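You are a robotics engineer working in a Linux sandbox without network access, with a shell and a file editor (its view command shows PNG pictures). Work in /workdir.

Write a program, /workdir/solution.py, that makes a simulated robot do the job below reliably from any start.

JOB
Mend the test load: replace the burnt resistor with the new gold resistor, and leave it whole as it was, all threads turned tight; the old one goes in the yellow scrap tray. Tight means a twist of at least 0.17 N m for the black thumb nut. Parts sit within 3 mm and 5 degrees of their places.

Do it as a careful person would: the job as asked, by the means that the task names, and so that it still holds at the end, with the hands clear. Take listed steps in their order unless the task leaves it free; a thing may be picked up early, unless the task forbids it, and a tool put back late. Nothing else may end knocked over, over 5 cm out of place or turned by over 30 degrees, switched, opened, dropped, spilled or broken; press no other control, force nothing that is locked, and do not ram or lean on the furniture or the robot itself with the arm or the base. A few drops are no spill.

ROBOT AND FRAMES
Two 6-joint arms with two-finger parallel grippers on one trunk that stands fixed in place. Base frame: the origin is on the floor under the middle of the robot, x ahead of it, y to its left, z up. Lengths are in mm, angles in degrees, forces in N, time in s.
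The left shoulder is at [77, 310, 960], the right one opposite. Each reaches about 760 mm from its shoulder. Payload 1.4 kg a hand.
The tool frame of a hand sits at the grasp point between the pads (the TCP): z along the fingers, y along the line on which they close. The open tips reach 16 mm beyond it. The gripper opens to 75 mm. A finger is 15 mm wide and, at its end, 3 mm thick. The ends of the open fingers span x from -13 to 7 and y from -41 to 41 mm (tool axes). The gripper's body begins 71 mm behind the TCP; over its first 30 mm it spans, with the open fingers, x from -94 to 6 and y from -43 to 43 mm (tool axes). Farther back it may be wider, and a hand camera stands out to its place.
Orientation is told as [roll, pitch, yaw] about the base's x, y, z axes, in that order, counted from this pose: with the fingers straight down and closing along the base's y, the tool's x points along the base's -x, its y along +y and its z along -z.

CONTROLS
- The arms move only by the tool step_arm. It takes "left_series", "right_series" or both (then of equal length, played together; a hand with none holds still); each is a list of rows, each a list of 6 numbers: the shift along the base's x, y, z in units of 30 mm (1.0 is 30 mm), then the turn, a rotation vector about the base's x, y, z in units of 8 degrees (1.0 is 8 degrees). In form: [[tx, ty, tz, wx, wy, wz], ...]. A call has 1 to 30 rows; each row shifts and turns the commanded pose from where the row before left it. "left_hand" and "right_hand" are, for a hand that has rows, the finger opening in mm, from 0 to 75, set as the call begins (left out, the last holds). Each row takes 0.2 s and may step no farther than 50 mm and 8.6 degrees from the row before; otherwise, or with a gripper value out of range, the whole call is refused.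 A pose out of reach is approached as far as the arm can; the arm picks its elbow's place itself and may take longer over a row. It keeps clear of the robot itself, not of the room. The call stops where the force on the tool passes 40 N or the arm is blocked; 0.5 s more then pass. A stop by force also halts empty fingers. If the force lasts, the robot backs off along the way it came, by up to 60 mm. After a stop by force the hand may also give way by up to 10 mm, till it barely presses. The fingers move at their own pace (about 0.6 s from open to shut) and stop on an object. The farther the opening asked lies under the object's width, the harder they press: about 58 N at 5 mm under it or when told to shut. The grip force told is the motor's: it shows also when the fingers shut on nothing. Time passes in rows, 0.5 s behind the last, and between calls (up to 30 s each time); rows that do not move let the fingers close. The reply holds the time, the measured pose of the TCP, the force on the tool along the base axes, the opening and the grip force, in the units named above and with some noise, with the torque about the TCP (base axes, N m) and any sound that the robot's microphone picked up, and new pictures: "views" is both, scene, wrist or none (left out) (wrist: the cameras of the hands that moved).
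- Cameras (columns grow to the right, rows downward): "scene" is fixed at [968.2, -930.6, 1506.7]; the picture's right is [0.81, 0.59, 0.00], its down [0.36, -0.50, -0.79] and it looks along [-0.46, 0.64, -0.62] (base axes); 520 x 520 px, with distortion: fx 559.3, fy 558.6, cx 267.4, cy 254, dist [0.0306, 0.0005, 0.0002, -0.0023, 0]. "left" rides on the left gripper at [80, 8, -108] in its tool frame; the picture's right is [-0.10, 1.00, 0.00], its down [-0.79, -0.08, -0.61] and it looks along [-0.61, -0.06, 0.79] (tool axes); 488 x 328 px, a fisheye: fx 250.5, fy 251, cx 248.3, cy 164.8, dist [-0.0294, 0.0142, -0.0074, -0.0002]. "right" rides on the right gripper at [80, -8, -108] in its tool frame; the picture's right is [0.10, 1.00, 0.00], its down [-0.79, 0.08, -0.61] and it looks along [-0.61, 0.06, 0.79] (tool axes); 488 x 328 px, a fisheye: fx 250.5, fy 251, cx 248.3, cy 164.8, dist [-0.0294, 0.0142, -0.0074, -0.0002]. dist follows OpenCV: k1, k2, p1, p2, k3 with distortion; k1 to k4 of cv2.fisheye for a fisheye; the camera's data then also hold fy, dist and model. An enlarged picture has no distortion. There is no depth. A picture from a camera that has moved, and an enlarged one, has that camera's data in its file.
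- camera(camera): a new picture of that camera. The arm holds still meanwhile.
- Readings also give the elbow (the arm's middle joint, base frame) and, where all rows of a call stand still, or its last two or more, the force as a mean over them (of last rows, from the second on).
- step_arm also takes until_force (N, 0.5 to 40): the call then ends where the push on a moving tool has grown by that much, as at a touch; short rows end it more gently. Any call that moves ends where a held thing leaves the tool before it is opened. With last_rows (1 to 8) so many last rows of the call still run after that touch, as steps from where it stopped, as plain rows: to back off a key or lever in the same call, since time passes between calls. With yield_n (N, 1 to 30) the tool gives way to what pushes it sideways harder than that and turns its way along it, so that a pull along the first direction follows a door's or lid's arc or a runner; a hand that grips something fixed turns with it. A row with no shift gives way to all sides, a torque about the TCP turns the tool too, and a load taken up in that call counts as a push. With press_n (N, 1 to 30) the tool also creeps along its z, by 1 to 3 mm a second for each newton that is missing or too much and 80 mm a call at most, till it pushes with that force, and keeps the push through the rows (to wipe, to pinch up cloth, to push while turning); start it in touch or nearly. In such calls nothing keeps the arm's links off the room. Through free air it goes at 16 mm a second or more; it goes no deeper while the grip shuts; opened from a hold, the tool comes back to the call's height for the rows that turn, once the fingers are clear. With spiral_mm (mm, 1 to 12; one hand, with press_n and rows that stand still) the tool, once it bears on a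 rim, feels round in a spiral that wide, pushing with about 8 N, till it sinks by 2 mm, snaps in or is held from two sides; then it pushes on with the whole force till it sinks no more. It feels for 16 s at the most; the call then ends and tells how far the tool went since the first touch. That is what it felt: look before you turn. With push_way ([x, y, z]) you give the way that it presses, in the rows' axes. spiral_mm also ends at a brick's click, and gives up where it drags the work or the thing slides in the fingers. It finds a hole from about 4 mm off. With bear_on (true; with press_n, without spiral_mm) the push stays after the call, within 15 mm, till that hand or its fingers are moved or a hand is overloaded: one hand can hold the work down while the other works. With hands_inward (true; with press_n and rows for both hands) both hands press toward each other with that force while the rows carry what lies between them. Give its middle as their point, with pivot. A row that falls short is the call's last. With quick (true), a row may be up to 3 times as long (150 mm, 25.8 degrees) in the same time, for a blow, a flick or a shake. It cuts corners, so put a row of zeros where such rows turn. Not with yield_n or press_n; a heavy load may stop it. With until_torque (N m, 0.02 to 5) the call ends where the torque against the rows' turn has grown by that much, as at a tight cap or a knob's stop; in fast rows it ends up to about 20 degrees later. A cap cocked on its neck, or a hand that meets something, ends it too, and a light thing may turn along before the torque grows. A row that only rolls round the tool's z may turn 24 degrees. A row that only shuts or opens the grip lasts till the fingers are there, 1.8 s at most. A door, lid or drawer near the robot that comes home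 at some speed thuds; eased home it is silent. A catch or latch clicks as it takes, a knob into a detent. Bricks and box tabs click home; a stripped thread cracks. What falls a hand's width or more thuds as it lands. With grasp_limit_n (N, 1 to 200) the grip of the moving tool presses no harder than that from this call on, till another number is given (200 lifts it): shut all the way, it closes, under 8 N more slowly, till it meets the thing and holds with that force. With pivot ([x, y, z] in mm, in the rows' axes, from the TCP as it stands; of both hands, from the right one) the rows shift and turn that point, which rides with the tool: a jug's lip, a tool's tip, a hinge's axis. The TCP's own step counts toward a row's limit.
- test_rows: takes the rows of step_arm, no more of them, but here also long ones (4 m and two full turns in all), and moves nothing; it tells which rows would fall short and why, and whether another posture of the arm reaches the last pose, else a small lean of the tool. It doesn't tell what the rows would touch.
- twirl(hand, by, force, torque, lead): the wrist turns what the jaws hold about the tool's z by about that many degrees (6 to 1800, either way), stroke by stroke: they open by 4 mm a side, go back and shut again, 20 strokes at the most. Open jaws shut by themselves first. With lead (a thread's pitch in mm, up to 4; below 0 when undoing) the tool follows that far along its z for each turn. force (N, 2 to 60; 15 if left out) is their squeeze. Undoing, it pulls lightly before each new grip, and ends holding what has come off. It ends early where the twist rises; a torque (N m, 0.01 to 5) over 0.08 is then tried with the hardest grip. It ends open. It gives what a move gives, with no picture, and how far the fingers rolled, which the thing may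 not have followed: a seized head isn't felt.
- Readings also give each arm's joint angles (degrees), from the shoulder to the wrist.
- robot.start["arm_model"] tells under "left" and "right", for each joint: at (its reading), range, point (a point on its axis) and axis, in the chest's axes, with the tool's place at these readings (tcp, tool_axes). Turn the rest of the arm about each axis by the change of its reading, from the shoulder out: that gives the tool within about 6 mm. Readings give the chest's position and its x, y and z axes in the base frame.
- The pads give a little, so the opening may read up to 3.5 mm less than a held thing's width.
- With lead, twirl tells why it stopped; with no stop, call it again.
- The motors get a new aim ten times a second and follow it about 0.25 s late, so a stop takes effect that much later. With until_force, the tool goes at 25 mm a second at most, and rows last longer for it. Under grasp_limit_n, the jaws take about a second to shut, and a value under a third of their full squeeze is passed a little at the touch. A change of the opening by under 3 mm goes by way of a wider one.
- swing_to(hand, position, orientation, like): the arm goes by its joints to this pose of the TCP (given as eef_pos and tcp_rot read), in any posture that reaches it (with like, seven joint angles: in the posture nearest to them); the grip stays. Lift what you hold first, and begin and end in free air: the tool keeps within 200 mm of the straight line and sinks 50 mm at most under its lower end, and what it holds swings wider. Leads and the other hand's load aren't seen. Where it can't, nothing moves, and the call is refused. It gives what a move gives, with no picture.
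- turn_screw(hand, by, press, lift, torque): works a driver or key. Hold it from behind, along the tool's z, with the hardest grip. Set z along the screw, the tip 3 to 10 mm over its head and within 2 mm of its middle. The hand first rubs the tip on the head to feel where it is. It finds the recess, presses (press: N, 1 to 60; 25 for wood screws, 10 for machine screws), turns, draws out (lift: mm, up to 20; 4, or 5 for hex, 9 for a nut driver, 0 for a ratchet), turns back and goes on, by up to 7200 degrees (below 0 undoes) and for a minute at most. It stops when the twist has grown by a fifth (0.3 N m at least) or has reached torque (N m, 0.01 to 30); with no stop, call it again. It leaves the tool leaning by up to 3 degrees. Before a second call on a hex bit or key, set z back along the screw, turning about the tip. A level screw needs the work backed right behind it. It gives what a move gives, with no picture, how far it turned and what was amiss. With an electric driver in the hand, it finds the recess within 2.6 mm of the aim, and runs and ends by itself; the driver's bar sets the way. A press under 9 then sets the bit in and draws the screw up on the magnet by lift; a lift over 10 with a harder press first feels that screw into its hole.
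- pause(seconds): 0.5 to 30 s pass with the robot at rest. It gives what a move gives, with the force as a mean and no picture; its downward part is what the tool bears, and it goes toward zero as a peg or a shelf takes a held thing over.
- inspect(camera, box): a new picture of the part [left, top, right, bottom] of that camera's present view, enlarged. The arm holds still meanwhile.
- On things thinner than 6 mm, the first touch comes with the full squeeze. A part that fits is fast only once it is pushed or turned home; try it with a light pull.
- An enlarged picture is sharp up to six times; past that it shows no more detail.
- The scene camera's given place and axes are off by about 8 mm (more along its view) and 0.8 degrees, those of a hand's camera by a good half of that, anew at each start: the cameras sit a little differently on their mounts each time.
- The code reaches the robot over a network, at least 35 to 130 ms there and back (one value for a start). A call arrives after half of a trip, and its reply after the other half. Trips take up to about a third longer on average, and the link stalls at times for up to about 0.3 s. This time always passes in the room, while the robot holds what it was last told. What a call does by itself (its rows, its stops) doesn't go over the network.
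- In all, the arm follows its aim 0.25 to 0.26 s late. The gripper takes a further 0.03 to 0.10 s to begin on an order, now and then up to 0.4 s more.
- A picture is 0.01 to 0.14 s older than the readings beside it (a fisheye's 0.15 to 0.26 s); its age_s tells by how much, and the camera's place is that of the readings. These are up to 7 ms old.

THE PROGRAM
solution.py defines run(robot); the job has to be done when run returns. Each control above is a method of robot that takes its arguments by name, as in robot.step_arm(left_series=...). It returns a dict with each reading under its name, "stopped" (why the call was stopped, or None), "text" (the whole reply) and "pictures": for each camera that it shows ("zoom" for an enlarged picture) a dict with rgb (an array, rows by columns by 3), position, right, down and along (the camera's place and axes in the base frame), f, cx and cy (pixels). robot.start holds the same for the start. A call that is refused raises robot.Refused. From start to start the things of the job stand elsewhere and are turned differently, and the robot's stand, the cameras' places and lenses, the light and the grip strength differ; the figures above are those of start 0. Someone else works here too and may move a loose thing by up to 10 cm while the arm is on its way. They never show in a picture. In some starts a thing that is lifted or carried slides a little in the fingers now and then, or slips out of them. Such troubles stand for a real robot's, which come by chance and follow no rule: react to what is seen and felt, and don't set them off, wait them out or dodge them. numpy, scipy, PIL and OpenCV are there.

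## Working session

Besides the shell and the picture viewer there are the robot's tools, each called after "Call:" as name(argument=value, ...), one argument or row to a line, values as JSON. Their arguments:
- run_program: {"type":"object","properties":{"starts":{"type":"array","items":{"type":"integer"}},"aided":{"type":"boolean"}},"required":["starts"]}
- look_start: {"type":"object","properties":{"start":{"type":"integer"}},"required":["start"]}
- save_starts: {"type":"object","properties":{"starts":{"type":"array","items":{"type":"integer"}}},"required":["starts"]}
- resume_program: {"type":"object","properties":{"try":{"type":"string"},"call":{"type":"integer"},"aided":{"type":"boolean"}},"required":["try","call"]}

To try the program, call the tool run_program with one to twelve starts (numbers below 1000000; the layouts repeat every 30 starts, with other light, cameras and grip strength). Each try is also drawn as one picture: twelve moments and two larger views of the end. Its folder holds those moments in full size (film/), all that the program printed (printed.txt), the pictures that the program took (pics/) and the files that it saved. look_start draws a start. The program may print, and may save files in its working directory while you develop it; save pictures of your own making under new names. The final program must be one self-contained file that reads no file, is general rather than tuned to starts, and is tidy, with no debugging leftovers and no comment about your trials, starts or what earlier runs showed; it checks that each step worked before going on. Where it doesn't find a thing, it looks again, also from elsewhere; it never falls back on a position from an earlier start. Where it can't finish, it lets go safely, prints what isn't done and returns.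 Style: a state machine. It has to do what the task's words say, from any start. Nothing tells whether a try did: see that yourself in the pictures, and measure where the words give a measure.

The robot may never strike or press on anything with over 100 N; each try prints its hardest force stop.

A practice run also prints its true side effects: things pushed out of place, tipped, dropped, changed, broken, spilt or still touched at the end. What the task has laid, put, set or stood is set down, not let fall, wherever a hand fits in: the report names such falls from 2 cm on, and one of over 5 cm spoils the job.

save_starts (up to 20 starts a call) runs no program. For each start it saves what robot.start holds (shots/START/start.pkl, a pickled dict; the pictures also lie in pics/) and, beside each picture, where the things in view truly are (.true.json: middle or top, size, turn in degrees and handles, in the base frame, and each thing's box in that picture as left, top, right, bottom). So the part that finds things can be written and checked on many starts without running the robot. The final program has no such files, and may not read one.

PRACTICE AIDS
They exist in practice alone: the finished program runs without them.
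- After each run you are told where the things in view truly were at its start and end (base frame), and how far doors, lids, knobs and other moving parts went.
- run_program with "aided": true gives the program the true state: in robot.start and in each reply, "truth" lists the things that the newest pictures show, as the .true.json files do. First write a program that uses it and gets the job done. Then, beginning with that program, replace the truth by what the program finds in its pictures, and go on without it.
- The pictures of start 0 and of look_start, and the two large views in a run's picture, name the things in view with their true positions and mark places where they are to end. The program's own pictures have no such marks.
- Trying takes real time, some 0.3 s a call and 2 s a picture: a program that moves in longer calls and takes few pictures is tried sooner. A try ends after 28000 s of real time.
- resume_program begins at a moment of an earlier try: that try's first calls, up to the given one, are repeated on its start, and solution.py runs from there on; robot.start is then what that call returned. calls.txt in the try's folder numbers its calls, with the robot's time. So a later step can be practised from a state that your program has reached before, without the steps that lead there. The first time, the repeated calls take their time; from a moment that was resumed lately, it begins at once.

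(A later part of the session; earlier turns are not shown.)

```bash
cd /workdir; cat -n src/g_bench.py
```

```text
     1	# ------------------------------------------------------------------ the things on the bench
     2	
     3	def is_red(r, g, b):
     4	    return (r > 1.7 * g) & (r > 1.7 * b) & (r > 50)
     5	
     6	
     7	def is_gold(r, g, b):
     8	    return (r > 1.7 * b) & (g > 1.45 * b) & (g > .55 * r) & (r > 50)
     9	
    10	
    11	def is_teal(r, g, b):
    12	    return (g > 1.3 * r) & (b > 1.3 * r)
    13	
    14	
    15	def is_dark(r, g, b):
    16	    brightest = np.maximum(r, np.maximum(g, b))
    17	    return brightest < .6 * cv2.medianBlur(np.clip(brightest, 0, 255).astype(np.uint8), 41)
    18	
    19	
    20	def patches(mask):
    21	    """The rows and columns of each connected patch of a mask, the largest first."""
    22	    count, labels = cv2.connectedComponents(mask.astype(np.uint8))
    23	    return [np.argwhere(labels == 1 + index) for index in np.argsort(-np.bincount(labels.ravel())[1:])[:30]]
    24	
    25	
    26	def outline_of(points, shape):
    27	    """Middle and size of the least rectangle round level points, and the heading that lays a shape along it."""
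    28	    middle, size, angle = cv2.minAreaRect(points[:, :2].astype(np.float32))
    29	    extent = np.ptp(shape.corners, axis=0)
    30	    return np.array(middle), np.sort(size), wrap(angle + 90 * ((size[0] > size[1]) != (extent[0] > extent[1])), 180)
    31	
    32	
    33	def misfit(shape, a, b):
    34	    """How far, at most, a shape's corners lie apart in two poses: sideways and in height."""
    35	    shifts = apply(a, shape.corners) - apply(b, shape.corners)
    36	    return np.hypot(*shifts[:, :2].T).max(), np.abs(shifts[:, 2]).max()
    37	
    38	
    39	def rolled(place, angle, yaw=0.0):
    40	    """A resistor's pose after a roll about its long axis and a turn about its own upright."""
    41	    return place @ about(10 * UP, [angle, 0, 0]) @ flat(0, 0, 0, yaw)
    42	
    43	
    44	def print_on(view, place):
    45	    """The print on a resistor's top: by what share each spot is lighter than those around it."""
    46	    grid = np.stack(np.meshgrid(np.arange(-22, 22.1, .5), np.arange(-5, 5.1, .5), [20.5]), -1)[:, :, 0]
    47	    shade = np.abs(view.colours(apply(place, grid))[..., :2].sum(2)) + 1
    48	    return cv2.GaussianBlur(shade, (0, 0), 1.6) / cv2.GaussianBlur(shade, (0, 0), 10) - 1 + 1e-6
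    49	
    50	
    51	# tips: their height over the part's underside; skew: by how much the part turns as the fingers shut on it
    52	Grip = namedtuple("Grip", "yaw width opening tips skew", defaults=[0])
    53	Way = namedtuple("Way", "cost grip hold")    # hold: the part's pose in the tool frame
    54	Goal = namedtuple("Goal", "cost pose")
    55	
    56	
    57	class Part:
    58	    """A loose thing. entry: how far it rises from its seat before it is free. support: what a fit of it must have."""
    59	
    60	    def __init__(self, name, shape, colour, support, grips=(), seat=None, entry=0.0):
    61	        self.name, self.shape, self.colour, self.support, self.grips = name, shape, colour, support, grips
    62	        self.seat, self.entry, self.seated = seat, entry, seat is not None
    63	        self.place, self.hold, self.bad_holds = seat, None, []
    64	        self.rise = 0.0    # of a nut: how far up its thread the strokes have taken it
    65	
    66	
    67	MAP_STEP = 2.0
    68	MAP = np.stack(np.meshgrid(np.arange(-200, 201, MAP_STEP), np.arange(-360, 551, MAP_STEP), indexing="ij"), -1)
    69	OFF_BOARD = (np.abs(MAP - [-10, 0]) - [85, 235]).max(2)
    70	LOOKOUTS = ((-30, 150), (-30, -100), (-90, 20), (0, 300), (70, 60), (50, -200), (-90, 250), (-90, -200))
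    71	LEVELS = (BOARD_TOP, 0.0, SOCKET_FLOOR, SINK_SEAT, NUT_SEAT)
    72	LEANS = (22, 15, 29, 8, 36, 40, 43, 46, -24, -34)
    73	
    74	
    75	class Bench:
    76	    """Knows where the things are, looks for them and plans the hand's way among them."""
    77	
    78	    def __init__(self, arm):
    79	        self.arm, self.case, self.sound, self.label = arm, case_shape(()), [], 0.0
    80	        across = [Grip(yaw, 18, 32, 10.5) for yaw in (0, 180)]
    81	        along = [Grip(yaw, 56, 72, tips) for tips in (4, 9) for yaw in (-90, 90)]
    82	        askew = [Grip(yaw + skew, 18, 42, 10.5, skew) for yaw in (0, 180) for skew in (-20, 20)]
    83	        self.nuts = [Part(f"{name} thumb nut", NUT, is_dark, .4, [Grip(yaw, 24, 44, 3.5) for yaw in range(0, 360, 30)],
    84	                          flat(0, side * STUD_Y, NUT_SEAT), STUD_TOP - NUT_SEAT)
    85	                     for name, side in (("left", 1), ("right", -1))]
    86	        self.cover = Part("cover", COVER, is_red, .6, [Grip(yaw, 56, 72, 7.5) for yaw in (0, 180)],
    87	                          flat(0, 0, COVER_SEAT), STUD_TOP - COVER_SEAT)
    88	        self.sink = Part("heat sink", SINK, is_dark, .25, [Grip(yaw, 36, 54, 3.5) for yaw in (-90, 90)],
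    89	                         flat(0, 0, SINK_SEAT), STUD_TOP - SINK_SEAT)
    90	        self.burnt = Part("burnt resistor", BURNT, is_dark, .3, across + along, None, SOCKET_RIM - SOCKET_FLOOR)
    91	        self.spare = Part("new resistor", RESISTOR, is_gold, .45, across + along + askew, None,
    92	                          SOCKET_RIM - SOCKET_FLOOR)
    93	        self.tray = Part("scrap tray", TRAY_OUTLINE, is_gold, .5)
    94	        self.parts = [*self.nuts, self.cover, self.sink, self.burnt, self.spare, self.tray]
    95	
    96	    def where(self, part):
    97	        return part.place if part.hold is None else self.arm.tool @ part.hold
    98	
    99	    def others(self, part=None):
   100	        """The shapes and poses of the case and of all known things but this one."""
   101	        return [(self.case, np.eye(4))] + [(TRAY if other is self.tray else other.shape, self.where(other))
   102	                                           for other in self.parts if other is not part and other.place is not None]
   103	
   104	    # ---- seeing
   105	
   106	    def fit_case(self, search):
   107	        """A view of the cover, or of the case while that is open, its fit, and its pose in the work frame."""
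   108	        if self.cover.seated:
   109	            shape, place, others = COVER, self.cover.seat, self.others(self.cover)
   110	        else:
   111	            shape, place, others = self.case, np.eye(4), self.others()[1:]
   112	        for reach in (search, search + 12):
   113	            view = self.arm.look_at(apply(place, shape.corners), reach + 4)
   114	            fit = view.fit(shape, place, [6, 6, 6, 2, 2, 2], others, reach, reach / 4, 1.5 + reach / 8)
   115	            if fit.support > .6 and fit.count > 70:
   116	                return view, fit, place
   117	        raise Setback("the case does not show where it should be")
   118	
   119	    def sight_case(self, search=4.0):
   120	        """Corrects the calibration by a look at the case. Returns the view."""
   121	        view, fit, place = self.fit_case(search)
   122	        self.arm.calibration.learn(view, fit, place)
   123	        return view
   124	
   125	    def height_over_case(self):
   126	        """The height of the fingers in the case's own frame, even if that is off the board."""
   127	        view, fit, place = self.fit_case(6)
   128	        return apply(place @ inverse(fit.pose) @ view.tool, GRIP_POINT)[2]
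   129	
   130	    def sight_stud(self, nut):
   131	        """Sets a nut's seat by its stud, which has play in the cover's hole."""
   132	        view = self.sight_case(8)
   133	        fit = view.fit(STUD, nut.seat, [2, 2, .05, .05, .05, .05], [(nut.shape, self.where(nut))], 2.5)
   134	        if fit.support > .4:
   135	            nut.seat = flat(*fit.pose[:2, 3], NUT_SEAT)
   136	
   137	    def fitted(self, part, view, guess, search, slant):
   138	        """A part's fit to a picture. slant: by how many degrees it may lean otherwise than guessed."""
   139	        spread, others = [search, search, 2 + slant / 2, slant, slant, max(search, slant)], self.others(part)
   140	        in_seat = part.seat is not None and length((guess - part.seat)[:3, 3]) < 5
   141	        if part is not self.spare or part.hold is not None or in_seat:
   142	            return view.fit(part.shape, guess, spread, others, search, 0 if part.shape is NUT else search)
   143	        block = view.fit(BLOCK, guess, spread, others, search, search, 2.5)
   144	        if block.support < .3:
   145	            return block
   146	        doubts = np.arange(-3, 4) * min(2 * slant, 8) if slant > 1 else [0]
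   147	        choices = [(abs(roll) / 5000 + abs(doubt) / 200, rolled(block.pose, roll + doubt, yaw))
   148	                   for roll, doubt, yaw in product((0, 90, -90, 180), doubts, (0, 180))]
   149	        _, place = max(choices, key=lambda choice: self.likeness(view, choice[1]) - choice[0])
   150	        return view.fit(RESISTOR, place, [2, 2, 2, 3, 3, 3], others)
   151	
   152	    def likeness(self, view, place):
   153	        """How much the top of this pose looks like a label, and like the known one. A hidden face may bear it."""
   154	        if unit(view.eye - apply(place, 20 * UP)) @ place[:3, 2] < .25:
   155	            return .4 + .05 * place[2, 2]
   156	        prints = [print_on(view, place @ pose([x, y, 0])) for x, y in product((0, -1.5, 1.5), (0, -1, 1))]
   157	        return min(3.5 * prints[0].std(), .6) + max((unit(each) * self.label).sum() for each in prints) / 2
   158	
   159	    def see(self, part, search=5.0):
   160	        """Measures a part's pose near the one that it is thought to have. Returns the view."""
   161	        guess = self.where(part)
   162	        level = part.hold is None and tilt(resting(part)) < .1
   163	        for reach, slant in ((search, .7 if level else 3), (search + 10, 12)):
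   164	            view = self.arm.look_at(apply(guess, part.shape.corners), reach + 6)
   165	            fit = self.fitted(part, view, guess, reach, slant)
   166	            if fit.support > part.support and fit.count > 20:
   167	                self.take(part, view, fit)
   168	                return view
   169	        raise Setback(f"the {part.name} does not show where it should be")
   170	
   171	    def take(self, part, view, fit):
   172	        """Notes a part's fitted pose. One that lies nearly level is taken to lie level, a small one on its ground."""
   173	        part.place, small = fit.pose, part.shape in (NUT, RESISTOR, BURNT)
   174	        if part.hold is not None:
   175	            part.hold = inverse(view.tool) @ fit.pose
   176	        elif tilt(resting(part)) < (5 if small else 2):
   177	            middle = apply(fit.pose, part.shape.corners.mean(0))
   178	            part.place = about(middle, np.degrees(np.cross(resting(part)[:3, 2], UP))) @ fit.pose
   179	            ground = BOARD_TOP * (BOARD.gaps(np.array([[*middle[:2], 4]]))[0] < 0)
   180	            over, ray = apply(part.place, part.shape.corners)[:, 2].min() - ground, middle - view.eye
   181	            if small and abs(over) < 6.5 and not is_in_case(middle):
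   182	                part.place = pose(-over * ray / ray[2]) @ part.place
   183	
   184	    def look_down_on(self, point, height=160.0, square=False):
   185	        """Brings the camera over a point: facing away from the arm's foot, or square to the work frame."""
   186	        point = np.r_[point[:2], height]
   187	        yaw = 0.0 if square else self.arm.bearing(point)
   188	        spot = point - 55 * rot([0, 0, yaw])[:, 0]
   189	        empty = all(part.hold is None for part in self.parts)
   190	        self.travel(self.arm.over(spot, yaw - self.arm.bearing(spot)), 0 if empty and square else None)
   191	
   192	    def ground(self, view, level, others=()):
   193	        """The bench as seen from straight above: red, green and blue at a level, and where that level shows."""
   194	        points = np.dstack([MAP, np.full(MAP.shape[:2], level)])
   195	        return view.colours(points).transpose(2, 0, 1)[:3], view.sees(points.reshape(-1, 3), others).reshape(MAP.shape[:2])
   196	
   197	    def guesses(self, part, view):
   198	        """For each patch of the part's colour and about its size, the poses that the part may have."""
   199	        size = np.sort(np.ptp(part.shape.corners, axis=0)[:2])
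   200	        half = part.shape.corners[:, 2].max() / 2
   201	        known = [(TRAY_OUTLINE if shape is TRAY and part is not self.burnt else shape, place)
   202	                 for shape, place in self.others(part) if shape is not self.case or part is self.tray]
   203	        known += [(RESISTOR, place) for place in self.sound]
   204	        colours, seen = self.ground(view, BOARD_TOP + half, [(shape, place) for shape, place in known
   205	                                                             if shape is not COVER or part.shape is not NUT])
   206	        found = []
   207	        for patch in patches(cv2.morphologyEx((part.colour(*colours) & seen).astype(np.uint8), cv2.MORPH_CLOSE, None)):
   208	            middle, extent, yaw = outline_of(MAP[tuple(patch.T)], part.shape)
   209	            if (extent > .6 * size).all() and (extent < 1.25 * size + 25).all():
   210	                pixel = view.project(np.r_[middle, BOARD_TOP + half])
   211	                spots = [view.on_plane(pixel, level + half)[0] - half * UP for level in LEVELS]
   212	                places = [flat(*spot, yaw) for spot in spots if spot[2] < 10 or is_in_case(spot)]
   213	                found.append((np.abs(np.log(extent / (size + 4))).sum(), places))
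   214	        return [places for _, places in sorted(found, key=lambda item: item[0])[:4]]
   215	
   216	    def find(self, part, first=LOOKOUTS[0]):
   217	        """Looks for a part afresh: where it last was or else at a first spot, and then all over the bench."""
   218	        first = first if part.place is None else part.place[:2, 3]
   219	        part.place, part.seated = None, False
   220	        for spot in [first, *sorted(LOOKOUTS, key=lambda spot: length(np.subtract(first, spot)))]:
   221	            self.look_down_on(spot)
   222	            for places in self.guesses(part, self.arm.look()):
   223	                view = self.arm.look_at(np.vstack([apply(place, part.shape.corners) for place in places]), 20)
   224	                fit = best(self.fitted(part, view, place, 10, 12) for place in places)
   225	                if fit.support > part.support and fit.count > 20:
   226	                    self.take(part, view, fit)
   227	                    return self.judge_seat(part, view)
   228	        raise Setback(f"the {part.name} is not to be found")
   229	
   230	    def locate(self, part):
   231	        """Makes sure where a part lies, and whether it is in its seat."""
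   232	        if part.place is not None:
   233	            self.look_down_on(part.place[:2, 3], part.place[2, 3] + 90)
   234	            with suppress(Setback):
   235	                if is_in_case(part.place[:3, 3]):
   236	                    view = self.sight_case(8)
   237	                    if part is self.burnt and part.seated and self.is_sooty(view, part.seat):
   238	                        return
   239	                return self.judge_seat(part, self.see(part, 8))
   240	        self.find(part)
   241	
   242	    def is_sooty(self, view, place):
   243	        """Whether the top of a resistor at this place is much darker than those of the sound ones."""
   244	        top = np.stack(np.meshgrid(np.linspace(-24, 24, 13), np.linspace(-6, 6, 5), [20]), -1)[:, :, 0]
   245	        shades = [np.median(view.colours(apply(flat(0, y, SOCKET_FLOOR), top))[..., 1]) for y in SOCKET_YS]
   246	        return np.median(view.colours(apply(place, top))[..., 1]) < .45 * max(shades)
   247	
   248	    def judge_seat(self, part, view):
   249	        """Notes whether a part just seen is in its seat; for a nut, whether it is on its stud and how high."""
   250	        if part.seat is None:
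   251	            return
   252	        middle = part.shape.corners.mean(0)
   253	        ray, target = apply(part.place, middle) - view.eye, apply(part.seat, middle)
   254	        if part.shape is NUT:
   255	            offset = view.eye + ray * ((target - view.eye)[:2] @ ray[:2]) / (ray[:2] @ ray[:2]) - target
   256	            part.seated = length(offset[:2]) < 3.5 and -3.5 < offset[2] < THREAD_LENGTH + 4.5
   257	            place = raised(part.seat, offset[2])
   258	        else:
   259	            depth = np.clip(length(target - view.eye) - length(ray), -2.5, 2.5)
   260	            sideways, upward = min(misfit(part.shape, pose(depth * unit(ray)) @ part.place, part.seat @ flat(0, 0, 0, turn))
   261	                                   for turn in (0, 180))
   262	            part.seated, place = sideways < 2.5 and upward < 2, part.seat
   263	        if part.seated:
   264	            part.place = place
   265	
   266	    def read_sockets(self):
   267	        """Tells the burnt resistor from the sound ones by the ends that show beside the heat sink."""
   268	        view = self.sight_case(8)
   269	        end = np.stack(np.meshgrid(np.linspace(-26, -21, 4), np.linspace(-5, 5, 5), [SINK_SEAT]), -1)[:, :, 0]
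   270	        golds = [np.mean(view.colours(end + [0, y, 0]) @ GOLD) for y in SOCKET_YS]
   271	        sound = [y for y, gold in zip(SOCKET_YS, golds) if gold > .5 * max(golds)]
   272	        if len(sound) != len(SOCKET_YS) - 1:
   273	            raise Setback("the burnt resistor is not to be told from the others")
   274	        self.case, self.sound = case_shape(sound), [flat(0, y, SOCKET_FLOOR) for y in sound]
   275	        self.burnt.seat = self.burnt.place = self.spare.seat = flat(0, SOCKET_YS[np.argmin(golds)], SOCKET_FLOOR)
   276	        self.burnt.seated = True
   277	
   278	    def read_label(self):
   279	        """Notes how the labels of the sound resistors read."""
   280	        view = self.sight_case(8)
   281	        self.label = unit(sum(print_on(view, place) for place in self.sound))
   282	
   283	    # ---- planning
   284	
   285	    def free_ground(self, view):
   286	        """For the board's top and for the table, where a part may reach: bare ground, and a little over the board's edge."""
   287	        colours, seen = self.ground(view, BOARD_TOP)
   288	        teal = cv2.morphologyEx(is_teal(*colours).astype(np.uint8), cv2.MORPH_CLOSE, np.ones((5, 5))) > 0
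   289	        board = seen & np.where(OFF_BOARD < -6, teal, OFF_BOARD < 14)
   290	        colours, seen = self.ground(view, 0.0)
   291	        shades = np.log(np.stack([cv2.GaussianBlur(colour, (0, 0), 1) for colour in np.maximum(colours, 0)]) + 20)
   292	        plain = (np.max([np.hypot(*np.gradient(shade)) for shade in shades], 0) < .07) & (np.ptp(shades, axis=0) < .25)
   293	        table = seen & plain & (OFF_BOARD > 0) & (np.abs(MAP[..., 0] + 10) < 105) & (MAP[..., 1] > 0)
   294	        return {BOARD_TOP: cv2.erode(board.astype(np.uint8), np.ones((5, 5))) > 0,
   295	                0.0: cv2.erode(table.astype(np.uint8), np.ones((13, 13))) > 0}
   296	
   297	    def attitudes(self, part):
   298	        """The ways, each with its cost, in which a part may be set down.
   299	
   300	        The new resistor is to come nearer to the way it goes in. If it lies on a side, it is rolled so far that
   301	        it tips over when let go, or else laid with its label away from the case, where the hand can roll it.
   302	        """
   303	        if part is not self.spare:
   304	            return [Goal(0, flat(0, 0, 0, yaw)) for yaw in (range(0, 360, 30) if part.shape is NUT else (0, 90, -90))]
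   305	        roll = np.degrees(np.arctan2(part.place[2, 1], part.place[2, 2]))
   306	        if abs(roll) < 45:
   307	            return [Goal(abs(yaw) / 10 + 20 * (abs(yaw) > 60), flat(0, 0, 0, yaw)) for yaw in range(-180, 180, 20)]
   308	        lying, outward, around = 90 * round(roll / 90), 180 * (roll > 0), range(-180, 180, 20)
   309	        return [Goal(cost + abs(yaw) / 30, flat(0, 0, 0, yaw) @ pose(rotation=rot([lying - by * np.sign(roll), 0, 0])))
   310	                for cost, by, yaws in ((0, 70, around), (8, 60, around), (60, 0, [outward])) for yaw in yaws]
   311	
   312	    def parking(self, part):
   313	        """Free places near the case where a part can be set down."""
   314	        self.look_down_on((-45, 90 if part.shape is NUT else 240), 190, square=True)
   315	        free, goals = self.free_ground(self.arm.look()), []
   316	        open_ground = (np.abs(MAP) > BRACKETS.corners.max(0)[:2]).any(2).astype(np.uint8)
   317	        for other in self.parts:
   318	            if other is not part and other.place is not None and not other.seated:
   319	                cv2.fillConvexPoly(open_ground, footprint(apply(other.place, other.shape.corners)[:, :2] - MAP[0, 0]), 0)
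   320	        room = cv2.distanceTransform(open_ground, cv2.DIST_L2, 5) * MAP_STEP - 22 * (part is self.spare)
   321	        for (cost, attitude), (level, bare) in product(self.attitudes(part), free.items()):
   322	            corners = apply(attitude, part.shape.corners)
   323	            kernel = cv2.fillConvexPoly(np.zeros((111, 111), np.uint8), footprint(corners[:, :2] + 55 * MAP_STEP), 1)
   324	            gaps = cv2.erode(room * bare, kernel, borderValue=0)
   325	            fits = (gaps > 8) & ((OFF_BOARD < -18) | (level == 0))
   326	            spots = MAP[fits]
   327	            costs = cost + np.hypot(*spots.T) / 20 + np.maximum(25 - gaps[fits], 0) / 2 + 8 * (level == 0)
   328	            for _ in range(5):
   329	                if len(spots):
   330	                    spot = spots[np.argmin(costs)]
   331	                    goals.append(Goal(costs.min(), pose([*spot, level - corners[:, 2].min()]) @ attitude))
   332	                    apart = np.hypot(*(spots - spot).T) > 25
   333	                    spots, costs = spots[apart], costs[apart]
   334	        return goals
   335	
   336	    def tray_places(self):
   337	        """Where the burnt resistor can be laid in the tray: flat, or tipped so that the arm reaches farther."""
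   338	        tray, goals = self.tray.place, []
   339	        axis = rot([0, 0, self.arm.bearing(tray[:3, 3]) - heading(tray)])[:, 1]
   340	        for x, y, yaw, tip in product((0, -18, 18), (0, -18, 18), range(0, 360, 15), (0, 10, 20)):
   341	            place = pose([x, y, 0], rot(-tip * axis)) @ flat(0, 0, 0, yaw)
   342	            corners = apply(place, BURNT.corners)
   343	            if (np.abs(corners[:, :2]) < [50, 35]).all():
   344	                goals.append(Goal(np.hypot(x, y) / 5 + tip, tray @ raised(place, TRAY_FLOOR - corners[:, 2].min())))
   345	        return goals
   346	
   347	    def is_in_tray(self, part):
   348	        return (np.abs(apply(inverse(self.tray.place) @ part.place, 10 * UP) - [0, 0, 14]) < [50, 35, 10]).all()
   349	
   350	    def is_aside(self, part):
   351	        """Whether a part lies low and clear of the case."""
   352	        return part.place[2, 3] < 14 and BRACKETS.gaps(apply(part.place, part.shape.probes()) * [1, 1, 0] + 14 * UP).min() > 2
   353	
   354	    def clearance(self, tool, width, part=None, carried=None):
   355	        """The least gap between the hand, with what it carries, and all things but one part."""
   356	        points = apply(tool, hand_probes(round(width)))
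   357	        if carried is not None:
   358	            points = np.vstack([points, apply(tool @ carried.hold, carried.shape.probes())])
   359	        points = points[points[:, 2] < max(100, points[:, 2].min() + 1)]
   360	        things = [(BOARD, np.eye(4)), (BRACKETS, np.eye(4)), *self.others(part)]
   361	        return min(points[:, 2].min(), *(shape.gaps(apply(inverse(place), points)).min() for shape, place in things))
   362	
   363	    def allows(self, tool, grip, part, gap=2.5):
   364	        """Whether the hand can come down to a pose with its fingers open, and keep a gap from other things.
   365	
   366	        A hold that has been taken is never quite the one planned, and so has some slack.
   367	        """
   368	        slack, (_, lean, roll) = 0 if part.hold is None else 4, hand_angles(tool)
   369	        return (min(LEANS) - 2 - 2 * slack < lean < max(LEANS) + 2 + 2 * slack and abs(roll) < 30
   370	                and all(self.arm.margin(raised(tool, height)) > -slack for height in (0, 45))
   371	                and self.clearance(raised(tool, gap + .5 + slack), grip.opening, part) > gap)
   372	
   373	    def strain(self, tool):
   374	        yaw, lean, _ = hand_angles(tool)
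   375	        return (wrap(yaw - self.arm.bearing(tool[:3, 3])) / 40) ** 2 + abs(lean - LEANS[0]) / 4 + 15 * (lean < 0)
   376	
   377	    def ways_to_hold(self, part, leans=LEANS):
   378	        """The holds that the hand can take on a part where it lies."""
   379	        ways = []
   380	        for grip, lean in product(part.grips, leans):
   381	            tool = resting(part) @ hand_above(grip.tips, grip.yaw, lean)
   382	            if self.allows(tool, grip, part):
   383	                hold, cramped = inverse(tool) @ part.place, not self.allows(tool, grip, part, 7)
   384	                failures = sum(length(difference(hold, bad)) < 2.5 for bad in part.bad_holds)
   385	                ways.append(Way(self.strain(tool) + 6 * cramped + 2 * abs(grip.skew) + 8 * failures, grip, hold))
   386	        return ways
   387	
   388	    def choose(self, part, ways, goals):
   389	        """The easiest way to hold and the goal pose that go together; None for both if there are none."""
   390	        pairs = [(way, goal, goal.pose @ inverse(way.hold)) for way, goal in product(ways, goals)]
   391	        pairs.sort(key=lambda pair: pair[0].cost + pair[1].cost + self.strain(pair[2]))
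   392	        return next(((way, goal.pose) for way, goal, tool in pairs if self.allows(tool, way.grip, part)), (None, None))
   393	
   394	    def travel(self, target, opening=None):
   395	        """Moves to a pose, as low over the things in between as is safe."""
   396	        arm = self.arm
   397	        carried = next((part for part in self.parts if part.hold is not None), None)
   398	        heights = [apply(tool, GRIP_POINT)[2] for tool in (arm.tool, target)]
   399	        for level in np.arange(min(heights), 130, 12).tolist() + [130]:
   400	            corners = [arm.above(tool, level - height) for tool, height in zip((arm.tool, target), heights)]
   401	            if all(self.clearance(tool, max(arm.width, opening or 0), carried, carried) > 12
   402	                   for tool in arm.path(*corners, 15, 15)):
   403	                break
   404	        arm.go(*corners, target, opening=opening)
   405	
   406	
   407	def is_in_case(point):
   408	    return (np.abs(point[:2]) < [50, 92]).all()
   409	
   410	
   411	def resting(part):
   412	    """A part's pose; for a resistor, rolled so that the face that it lies on counts as its underside."""
   413	    angles = (0, 90, -90, 180) if part.shape in (RESISTOR, BURNT) else (0,)
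   414	    return min((rolled(part.place, angle) for angle in angles), key=tilt)
   415	
   416	
   417	def footprint(points):
   418	    """The outline of points, in cells of the map."""
   419	    return cv2.convexHull(np.round(points[:, ::-1] / MAP_STEP).astype(np.int32))
   420	
   421	
   422	@cache
   423	def hand_probes(width):
   424	    return np.vstack([Shape(finger_solids(width)).probes(4), Shape([GRIPPER_BODY, CAMERA_BODY]).probes(12)])
   425	
   426	
```

```bash
cd /workdir; cat -n src/i_job.py
```

```text
     1	# ------------------------------------------------------------------ the job
     2	
     3	Step = namedtuple("Step", "words state part", defaults=[None])
     4	
     5	CASE_LOOKOUTS = ((330, 130), (330, -20), (420, 60), (260, 250), (260, -100))    # in the base frame
     6	NUDGES = ((0, 0), (1.2, 0), (-1.2, 0), (0, 1), (0, -1), (2.4, 0), (-2.4, 0))
     7	LIGHT_GRIP, FIRM_GRIP, HARD_GRIP = 14, 40, 60
     8	TIGHT = 0.17
     9	TRIES = 7
    10	
    11	
    12	class Job:
    13	    """The state machine. Each state is a method that returns the next; each step of the agenda names its first."""
    14	
    15	    def __init__(self, robot):
    16	        self.robot, self.arm = robot, Arm(robot, "left")
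    17	        self.bench = bench = Bench(self.arm)
    18	        self.agenda = [Step("move the right hand out of the way", self.make_room),
    19	                       Step("find the case", self.find_case),
    20	                       Step("calibrate hand and camera", self.calibrate),
    21	                       Step("find the scrap tray", self.find_tray),
    22	                       Step("find the new resistor and lay it face up", self.lay_face_up, bench.spare),
    23	                       *(Step(f"take off the {part.name}", self.take_out, part) for part in (*bench.nuts, bench.cover)),
    24	                       Step("find the burnt resistor", self.find_burnt),
    25	                       Step("take out the heat sink", self.take_out, bench.sink),
    26	                       Step("read the labels", self.read_labels),
    27	                       Step("put the burnt resistor in the scrap tray", self.scrap, bench.burnt),
    28	                       *(Step(f"fit the {part.name}", self.put_in, part)
    29	                         for part in (bench.spare, bench.sink, bench.cover, *bench.nuts)),
    30	                       Step("take the hand clear", self.withdraw)]
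    31	        self.tries = 0
    32	        self.goals = self.goal = self.way = self.swing = None
    33	
    34	    @property
    35	    def part(self):
    36	        return self.agenda[0].part
    37	
    38	    @property
    39	    def hover(self):
    40	        """The height over their hold at which the fingers are clear of the part."""
    41	        return self.part.shape.corners[:, 2].max() - self.way.grip.tips + 6
    42	
    43	    def run(self):
    44	        state = self.begin
    45	        while state:
    46	            try:
    47	                state = state()
    48	            except (Setback, self.robot.Refused) as setback:
    49	                print(f"Could not {self.agenda[0].words}: {setback}")
    50	                self.tries += 1
    51	                state = self.recover if self.tries <= TRIES else self.give_up
    52	
    53	    def begin(self):
    54	        """Starts the present step, or starts it anew."""
    55	        self.tries += 1 / 4
    56	        return self.agenda[0].state if self.tries <= TRIES else self.give_up
    57	
    58	    def finish(self):
    59	        del self.agenda[0]
    60	        self.tries = 0
    61	        return self.begin if self.agenda else None
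    62	
    63	    # ---- getting ready
    64	
    65	    def make_room(self):
    66	        right = Arm(self.robot, "right")
    67	        if right.point[1] > -200:
    68	            right.go(pose([230, -300, right.tool[2, 3]], FINGERS_DOWN))
    69	        return self.finish
    70	
    71	    def find_case(self):
    72	        """Finds the red cover and sets the work frame by it."""
    73	        arm, calibration = self.arm, self.arm.calibration
    74	        height = apply(self.arm.chain.tool, GRIP_POINT)[2]
    75	        spots = [np.array([x, y, height]) for x, y in CASE_LOOKOUTS]
    76	        for _ in range(2 * len(spots)):
    77	            if not spots:
    78	                break
    79	            spot = spots.pop(0)
    80	            arm.go(arm.over(spot, -arm.bearing(spot)), opening=0)
    81	            view = arm.look()
    82	            red = is_red(*cv2.GaussianBlur(view.image, (0, 0), .8).transpose(2, 0, 1)[:3])
    83	            for patch in patches(cv2.morphologyEx(red.astype(np.uint8), cv2.MORPH_CLOSE, None))[:1]:
    84	                middle, size, yaw = outline_of(view.on_plane(patch[:, ::-1], view.eye[2] - 300), COVER)
    85	                scale = np.ptp(COVER.corners[:, 1]) / max(size[1], 1)
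    86	                guess = flat(*(view.eye + (np.r_[middle, view.eye[2] - 300] - view.eye) * scale), yaw)
    87	                fit = view.fit(COVER, guess, [20, 20, 30, 6, 6, 6], reach=12)
    88	                fit = view.fit(COVER, fit.pose, [20, 20, 30, 6, 6, 6], search=10, reach=3)
    89	                if fit.support > .75 and fit.count > 220:
    90	                    calibration.origin = inverse(flat(*(fit.pose[:3, 3] - COVER_SEAT * UP), heading(fit.pose)))
    91	                    calibration.learn(calibration.place(view), fit._replace(pose=calibration.origin @ fit.pose),
    92	                                      self.bench.cover.seat)
    93	                    return self.finish
    94	                if len(patch) > 400 and .5 < scale < 2 and length(guess[:2, 3] - [70, 0] - spot[:2]) > 60:
    95	                    spots.insert(0, np.r_[guess[:2, 3] - [70, 0], height])
    96	        raise Setback("no red cover is to be seen")
    97	
    98	    def calibrate(self):
    99	        """Looks at the case from several sides, and at the fingertips against the bare board."""
   100	        arm, calibration = self.arm, self.arm.calibration
   101	        for point, turn in (((-20, 40, 170), 15), ((-10, 60, 135), -45), ((-30, -20, 135), 40)):
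   102	            arm.go(arm.over(np.array(point, float), turn), opening=60)
   103	            self.bench.sight_case(16)
   104	        tips = fingertip_shape(60)
   105	        for point in ((-50, 160, 70), (-50, 200, 70), (-10, 150, 70), (-10, 200, 70)):
   106	            arm.go(raised(arm.tool, max(120 - arm.point[2], 0)), *(raised(arm.over(np.array(point, float)), h) for h in (50, 0)))
   107	            view = arm.look_at(apply(arm.tool, tips.corners), 20)
   108	            view.camera, view.tool, view.hand = calibration.nominal_mount, np.eye(4), Shape([])
   109	            fit = best(view.fit(tips, pose(depth * unit(GRIP_POINT - view.eye)), [8, 8, 8, .4, .4, .4], search=14)
   110	                       for depth in range(-18, 19, 6))
   111	            if fit.support > .7:
   112	                calibration.camera_shift = GRIP_POINT - apply(fit.pose, GRIP_POINT)
   113	                calibration.update()
   114	                arm.go(raised(arm.tool, 60), arm.over(np.array([-40.0, 40, 135])))
   115	                self.bench.sight_case(12)
   116	                return self.finish
   117	        raise Setback("the fingertips do not show clearly")
   118	
   119	    def find_tray(self):
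   120	        self.bench.find(self.bench.tray, (-20, -130))
   121	        return self.finish
   122	
   123	    def find_burnt(self):
   124	        self.bench.look_down_on((-10, 0), 130, square=True)
   125	        self.bench.read_sockets()
   126	        return self.finish
   127	
   128	    def read_labels(self):
   129	        self.bench.look_down_on((10, 0), 110, square=True)
   130	        self.bench.read_label()
   131	        return self.finish
   132	
   133	    # ---- what is to be done with a part
   134	
   135	    def lay_face_up(self):
   136	        """Rolls the resistor over if it lies on a side. That takes room, and so comes before all other parts."""
   137	        part, bench = self.part, self.bench
   138	        bench.find(part)
   139	        if tilt(part.place) < 45:
   140	            return self.finish
   141	        self.goals = bench.parking(part)
   142	        return self.plan_hold
   143	
   144	    def take_out(self):
   145	        part, bench = self.part, self.bench
   146	        bench.locate(part)
   147	        if bench.is_aside(part):
   148	            return self.finish
   149	        self.goals = bench.parking(part)
   150	        return self.unscrew if part.shape is NUT and part.seated else self.plan_hold
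   151	
   152	    def scrap(self):
   153	        part, bench = self.part, self.bench
   154	        bench.locate(part)
   155	        if not part.seated:
   156	            bench.locate(bench.tray)
   157	            if bench.is_in_tray(part):
   158	                return self.finish
   159	        self.goals = bench.tray_places()
   160	        return self.plan_hold
   161	
   162	    def put_in(self):
   163	        part, bench = self.part, self.bench
   164	        bench.locate(part)
   165	        turns = range(0, 360, 15) if part.shape is NUT else [0]
   166	        self.goals = [Goal(0, part.seat @ flat(0, 0, 0, turn)) for turn in turns]
   167	        if part.seated and (part is not bench.spare or self.arm.snapped):
   168	            return self.run_down if part.shape is NUT else self.finish
   169	        leans = [Swing(bench, part).lean] if part.shape is NUT else [lean for lean in LEANS if lean > 0]
   170	        ways = [way for way in bench.ways_to_hold(part, leans) if way.grip.opening == part.grips[0].opening]
   171	        self.way, _ = bench.choose(part, ways, self.goals)
   172	        if self.way:
   173	            return self.approach
   174	        self.goals = bench.parking(part)
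   175	        return self.plan_hold
   176	
   177	    # ---- picking and placing
   178	
   179	    def plan_hold(self):
   180	        self.way, _ = self.bench.choose(self.part, self.bench.ways_to_hold(self.part), self.goals)
   181	        if not self.way:
   182	            raise Setback(f"there is no way to take hold of the {self.part.name}")
   183	        return self.approach
   184	
   185	    def approach(self):
   186	        """Brings the open fingers over the part, and looks whether it still lies as planned."""
   187	        part, bench = self.part, self.bench
   188	        planned = part.place
   189	        for height in (50, self.hover):
   190	            tool = raised(part.place @ inverse(self.way.hold), height)
   191	            if height == 50:
   192	                bench.travel(tool, self.way.grip.opening)
   193	            else:
   194	                self.arm.go(raised(tool, 6), step=12)
   195	                self.arm.settle(tool, 3)
   196	            if part.seated:
   197	                bench.sight_case()
   198	            else:
   199	                bench.see(part, 8)
   200	            if part.shape is NUT:
   201	                part.place = pose(part.place[:3, 3], planned[:3, :3]) if tilt(part.place) < 1 else part.place
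   202	            if max(misfit(part.shape, planned, part.place)) > 10:
   203	                return self.begin
   204	        return self.press_home if part is bench.spare and part.seated else self.grasp
   205	
   206	    def grasp(self):
   207	        part, arm = self.part, self.arm
   208	        arm.settle(raised(part.place @ inverse(self.way.hold), self.hover))
   209	        if not arm.feel(-self.hover, 7, 3):
   210	            part.bad_holds.append(self.way.hold)
   211	            raise Setback("the fingers met something")
   212	        arm.shut(FIRM_GRIP)
   213	        part.hold = inverse(arm.tool) @ about(arm.point, self.way.grip.skew * UP) @ part.place
   214	        self.check_hold()
   215	        return self.lift
   216	
   217	    def lift(self):
   218	        """Draws the part straight up, without forcing it."""
   219	        part, arm = self.part, self.arm
   220	        height, snapped = part.entry * part.seated + 8, part.seated and part.shape in (RESISTOR, BURNT)
   221	        if not (self.comes_free(height, 12) if snapped else arm.feel(height, 4, 7)):
   222	            raise Setback(f"the {part.name} does not come up")
   223	        part.seated = False
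   224	        arm.go(raised(arm.tool, 12), step=6)
   225	        return self.carry
   226	
   227	    def comes_free(self, height, give):
   228	        """Draws the held part up, and looks whether it has left the case behind."""
   229	        before = self.bench.height_over_case()
   230	        self.arm.feel(height, 3, give)
   231	        return self.bench.height_over_case() - before > 2.2
   232	
   233	    def check_hold(self):
   234	        if abs(self.arm.width - self.way.grip.width) > 4:
   235	            raise Setback(f"the fingers do not hold the {self.part.name}")
   236	
   237	    def carry(self):
   238	        part, bench = self.part, self.bench
   239	        self.check_hold()
   240	        if part is bench.burnt:
   241	            bench.locate(bench.tray)
   242	            self.goals = bench.tray_places()
   243	        else:
   244	            with suppress(Setback):
   245	                bench.see(part)
   246	        ways = [self.way._replace(hold=part.hold)]
   247	        _, self.goal = bench.choose(part, ways, self.goals)
   248	        if self.goal is None:
   249	            _, self.goal = bench.choose(part, ways, bench.parking(part))
   250	        if self.goal is None:
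   251	            raise Setback(f"there is no place to put the {part.name}")
   252	        to_seat = part.seat is not None and length((self.goal - part.seat)[:3, 3]) < 1
   253	        if to_seat and part.shape is NUT:
   254	            return self.start_thread
   255	        bench.travel(raised(self.goal, part.entry + 20 if to_seat else 30) @ inverse(part.hold))
   256	        self.check_hold()
   257	        return self.insert if to_seat else self.set_down
   258	
   259	    def set_down(self):
   260	        """Lowers the part till it rests."""
   261	        part, bench, arm = self.part, self.bench, self.arm
   262	        if part is bench.burnt:
   263	            before = bench.tray.place
   264	            bench.see(bench.tray, 8)
   265	            self.goal = bench.tray.place @ inverse(before) @ self.goal
   266	        else:
   267	            with suppress(Setback):
   268	                bench.see(part)
   269	        tool = self.goal @ inverse(part.hold)
   270	        arm.go(raised(tool, 25), step=8)
   271	        if not arm.feel(tool[2, 3] + 7 - arm.tool[2, 3], 9, 4.5):
   272	            raise Setback("something lies in the way")
   273	        if arm.feel(-21, 2.5, 2.5):
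   274	            raise Setback("there is no ground under the part")
   275	        return self.let_go
   276	
   277	    def align(self, target):
   278	        """Brings the held part to a pose over the case, looking at both."""
   279	        part, bench = self.part, self.bench
   280	        for attempt in range(7):
   281	            self.check_hold()
   282	            bench.sight_case()
   283	            bench.see(part)
   284	            if part.shape is NUT:
   285	                target = pose(target[:3, 3], rot([0, 0, heading(part.place)]))
   286	            sideways, upward = misfit(part.shape, part.place, target)
   287	            if attempt and sideways < .65 + .15 * attempt and upward < 2.5:
   288	                return
   289	            self.arm.settle(raised(target, 2 * (upward > 8)) @ inverse(part.hold), .55)
   290	        raise Setback(f"the {part.name} does not come into line")
   291	
   292	    def insert(self):
   293	        """Lowers the part into its seat; where it catches, tries a little to the side."""
   294	        part, arm = self.part, self.arm
   295	        for nudge in NUDGES:
   296	            self.align(pose([*nudge, part.entry + 4]) @ self.goal)
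   297	            above = arm.tool
   298	            arm.feel(-part.entry - 20, 2.5, 3)
   299	            if self.bench.where(part)[2, 3] - self.goal[2, 3] < 2.8:
   300	                part.seated = part is self.bench.spare
   301	                return self.let_go
   302	            arm.relax()
   303	            arm.feel(above[2, 3] - arm.tool[2, 3], 4, 7)
   304	        raise Setback(f"the {part.name} does not go in")
   305	
   306	    def let_go(self):
   307	        """Opens the fingers. A resistor in its socket is let go under the push, as easing that may pull it out."""
   308	        part, arm = self.part, self.arm
   309	        if not part.seated:
   310	            arm.relax()
   311	        part.place, part.hold = part.seat if part.seated else self.bench.where(part), None
   312	        arm.open(self.way.grip.opening)
   313	        arm.go(raised(arm.tool, 30), step=10)
   314	        return self.begin
   315	
   316	    def press_home(self):
   317	        """Presses on the resistor with shut fingers till its socket snaps; if it doesn't, the resistor is set in anew."""
   318	        arm, above = self.arm, raised(self.part.place @ inverse(self.way.hold), self.hover)
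   319	        arm.shut(FIRM_GRIP)
   320	        arm.settle(above)
   321	        arm.feel(-22, 2, 9)
   322	        arm.go(above, step=4)
   323	        if arm.snapped:
   324	            return self.begin
   325	        arm.open(self.way.grip.opening)
   326	        return self.grasp
   327	
   328	    # ---- the nuts
   329	
   330	    def unscrew(self):
   331	        """Turns the nut, stroke by stroke, till it lifts off."""
   332	        nut, swing = self.part, Swing(self.bench, self.part)
   333	        ends = swing.low, swing.high
   334	        swing.measure(*ends, nut.rise + 6, swing.grip.opening)
   335	        if nut.rise:
   336	            nut.rise = swing.rise_seen()
   337	        self.arm.go(swing.at(swing.low, nut.rise), step=4)
   338	        needed = swing.strokes(THREAD_LENGTH - nut.rise + .15)
   339	        for count in range(needed + swing.strokes(2)):
   340	            swing.stroke(*ends, LIGHT_GRIP if count else HARD_GRIP)
   341	            if count >= needed and self.takes_off(swing):
   342	                return self.carry
   343	            swing.back(*ends, count % 4 == 0)
   344	        raise Setback("the nut does not come off")
   345	
   346	    def takes_off(self, swing):
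   347	        """Tries the nut with a light pull, and keeps it if it leaves the stud."""
   348	        nut, arm = self.part, self.arm
   349	        start, hold = arm.tool, inverse(arm.tool) @ self.bench.where(nut)
   350	        arm.shut(FIRM_GRIP)
   351	        if not self.comes_free(8, 4):
   352	            arm.go(start, step=3)
   353	            return False
   354	        self.way, nut.hold, nut.seated, nut.rise = Way(0, swing.grip, hold), hold, False, THREAD_LENGTH
   355	        arm.go(raised(arm.tool, 6), step=6)
   356	        return True
   357	
   358	    def start_thread(self):
   359	        """Sets the nut on its stud, gives it a first turn and tries whether it holds."""
   360	        nut, arm, bench = self.part, self.arm, self.bench
   361	        swing = Swing(bench, nut, [round(hand_angles(inverse(nut.hold))[1])])
   362	        if swing.span < LEAST_SWING:
   363	            self.goals = bench.parking(nut)
   364	            return self.carry
   365	        top = THREAD_LENGTH + 6
   366	        bench.travel(swing.at(swing.high, top + 14))
   367	        bench.sight_stud(nut)
   368	        swing.measure(swing.high, swing.low, top + 5)
   369	        for nudge in NUDGES:
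   370	            self.align(pose([*nudge, top]) @ nut.seat)
   371	            swing.sight(swing.high)
   372	            swing.hand = inverse(flat(*(nut.seat[:3, 3] + top * UP), swing.high)) @ raised(arm.tool, top + NUT_SEAT - nut.place[2, 3])
   373	            arm.feel(-top, 1.5, 2)
   374	            nut.rise = THREAD_LENGTH - swing.advance
   375	            arm.play(swing.arc(swing.high, swing.low, (THREAD_LENGTH - 2, nut.rise - 2), 8))
   376	            arm.relax()
   377	            if not self.takes_off(swing):
   378	                return self.let_go
   379	            arm.go(swing.at(swing.low, top + 5), swing.at(swing.high, top + 5))
   380	        raise Setback("the thread does not take")
   381	
   382	    def run_down(self):
   383	        """Turns the nut down in long strokes, to just short of its seat."""
   384	        nut, arm = self.part, self.arm
   385	        self.swing = swing = Swing(self.bench, nut)
   386	        ends = swing.high, swing.low
   387	        swing.measure(*ends, nut.rise + 6, swing.grip.opening)
   388	        arm.go(swing.at(swing.high, nut.rise), step=4)
   389	        for count in range(swing.strokes(nut.rise - .1)):
   390	            swing.stroke(*ends, LIGHT_GRIP)
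   391	            swing.back(*ends, count % 4 == 0)
   392	        rise = swing.rise_seen()
   393	        if rise < 3.5:
   394	            return self.tighten
   395	        nut.rise = rise - 2
   396	        arm.go(swing.at(swing.high, rise), step=4)
   397	        if self.takes_off(swing):
   398	            return self.carry
   399	        raise Setback("the nut does not go down")
   400	
   401	    def tighten(self):
   402	        """Turns the nut on in small steps till the twist, less the joints' friction, is twice well over what is asked."""
   403	        arm, swing = self.arm, self.swing
   404	        self.part.rise, friction, tight = 0.0, [], 0
   405	        for _ in range(swing.strokes(3.5)):
   406	            yaw, twist = swing.high - 6, 0.0
   407	            arm.play([swing.at(swing.high, 0), swing.at(yaw, 0)])
   408	            friction.append(max(swing.twist(), .05))
   409	            arm.shut(HARD_GRIP)
   410	            while yaw > swing.low:
   411	                yaw = max(yaw - (5 if twist > TIGHT / 2 or yaw > swing.high - 12 else 12), swing.low)
   412	                arm.play([swing.at(yaw, 0)])
   413	                twist = swing.twist() - np.mean(friction)
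   414	                tight = tight + 1 if twist > 1.6 * TIGHT else 0
   415	                if tight == 2:
   416	                    arm.relax()
   417	                    arm.open(swing.grip.opening)
   418	                    arm.go(raised(arm.tool, 40), step=10)
   419	                    return self.finish
   420	            swing.back(swing.high, swing.low, True)
   421	        raise Setback("the nut does not get tight")
   422	
   423	    # ---- ends and setbacks
   424	
   425	    def withdraw(self):
   426	        self.bench.look_down_on((-20, 0), 190)
   427	        print("The test load is mended.")
   428	        return self.finish
   429	
   430	    def recover(self):
   431	        """Goes on with a part that is still held and free; else lets go, backs off and starts the step anew."""
   432	        part, arm = self.part, self.arm
   433	        arm.relax()
   434	        if part and part.hold is not None:
   435	            on_stud = part.shape is NUT and length((self.bench.where(part) - part.seat)[:3, 3]) < part.entry + 1
   436	            if abs(arm.width - self.way.grip.width) <= 4 and not on_stud and arm.feel(part.entry + 8, 4, 7):
   437	                part.seated = False
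   438	                return self.carry
   439	            arm.relax()
   440	            part.place, part.hold = self.bench.where(part), None
   441	        if arm.squeeze > 3:
   442	            arm.open(min(arm.width + 14, 75))
   443	        arm.go(arm.above(arm.tool, min(130 - arm.point[2], 50)), step=10)
   444	        return self.begin
   445	
   446	    def give_up(self):
   447	        """Sets down what is held, takes the hand clear and tells what is left undone."""
   448	        part, arm = self.part, self.arm
   449	        if part and part.hold is not None:
   450	            with suppress(Setback, self.robot.Refused):
   451	                _, goal = self.bench.choose(part, [self.way._replace(hold=part.hold)], self.bench.parking(part))
   452	                if goal is not None:
   453	                    self.bench.travel(raised(goal, 15) @ inverse(part.hold))
   454	            with suppress(Setback, self.robot.Refused):
   455	                arm.feel(-arm.point[2], 3, 3)
   456	        for move in (arm.relax, lambda: arm.open(min(arm.width + 14, 75)), lambda: arm.go(arm.above(arm.tool, 60), step=10)):
   457	            with suppress(Setback, self.robot.Refused):
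   458	                move()
   459	        print("Not done: " + "; ".join(step.words for step in self.agenda))
   460	
   461	
   462	def run(robot):
   463	    Job(robot).run()
```

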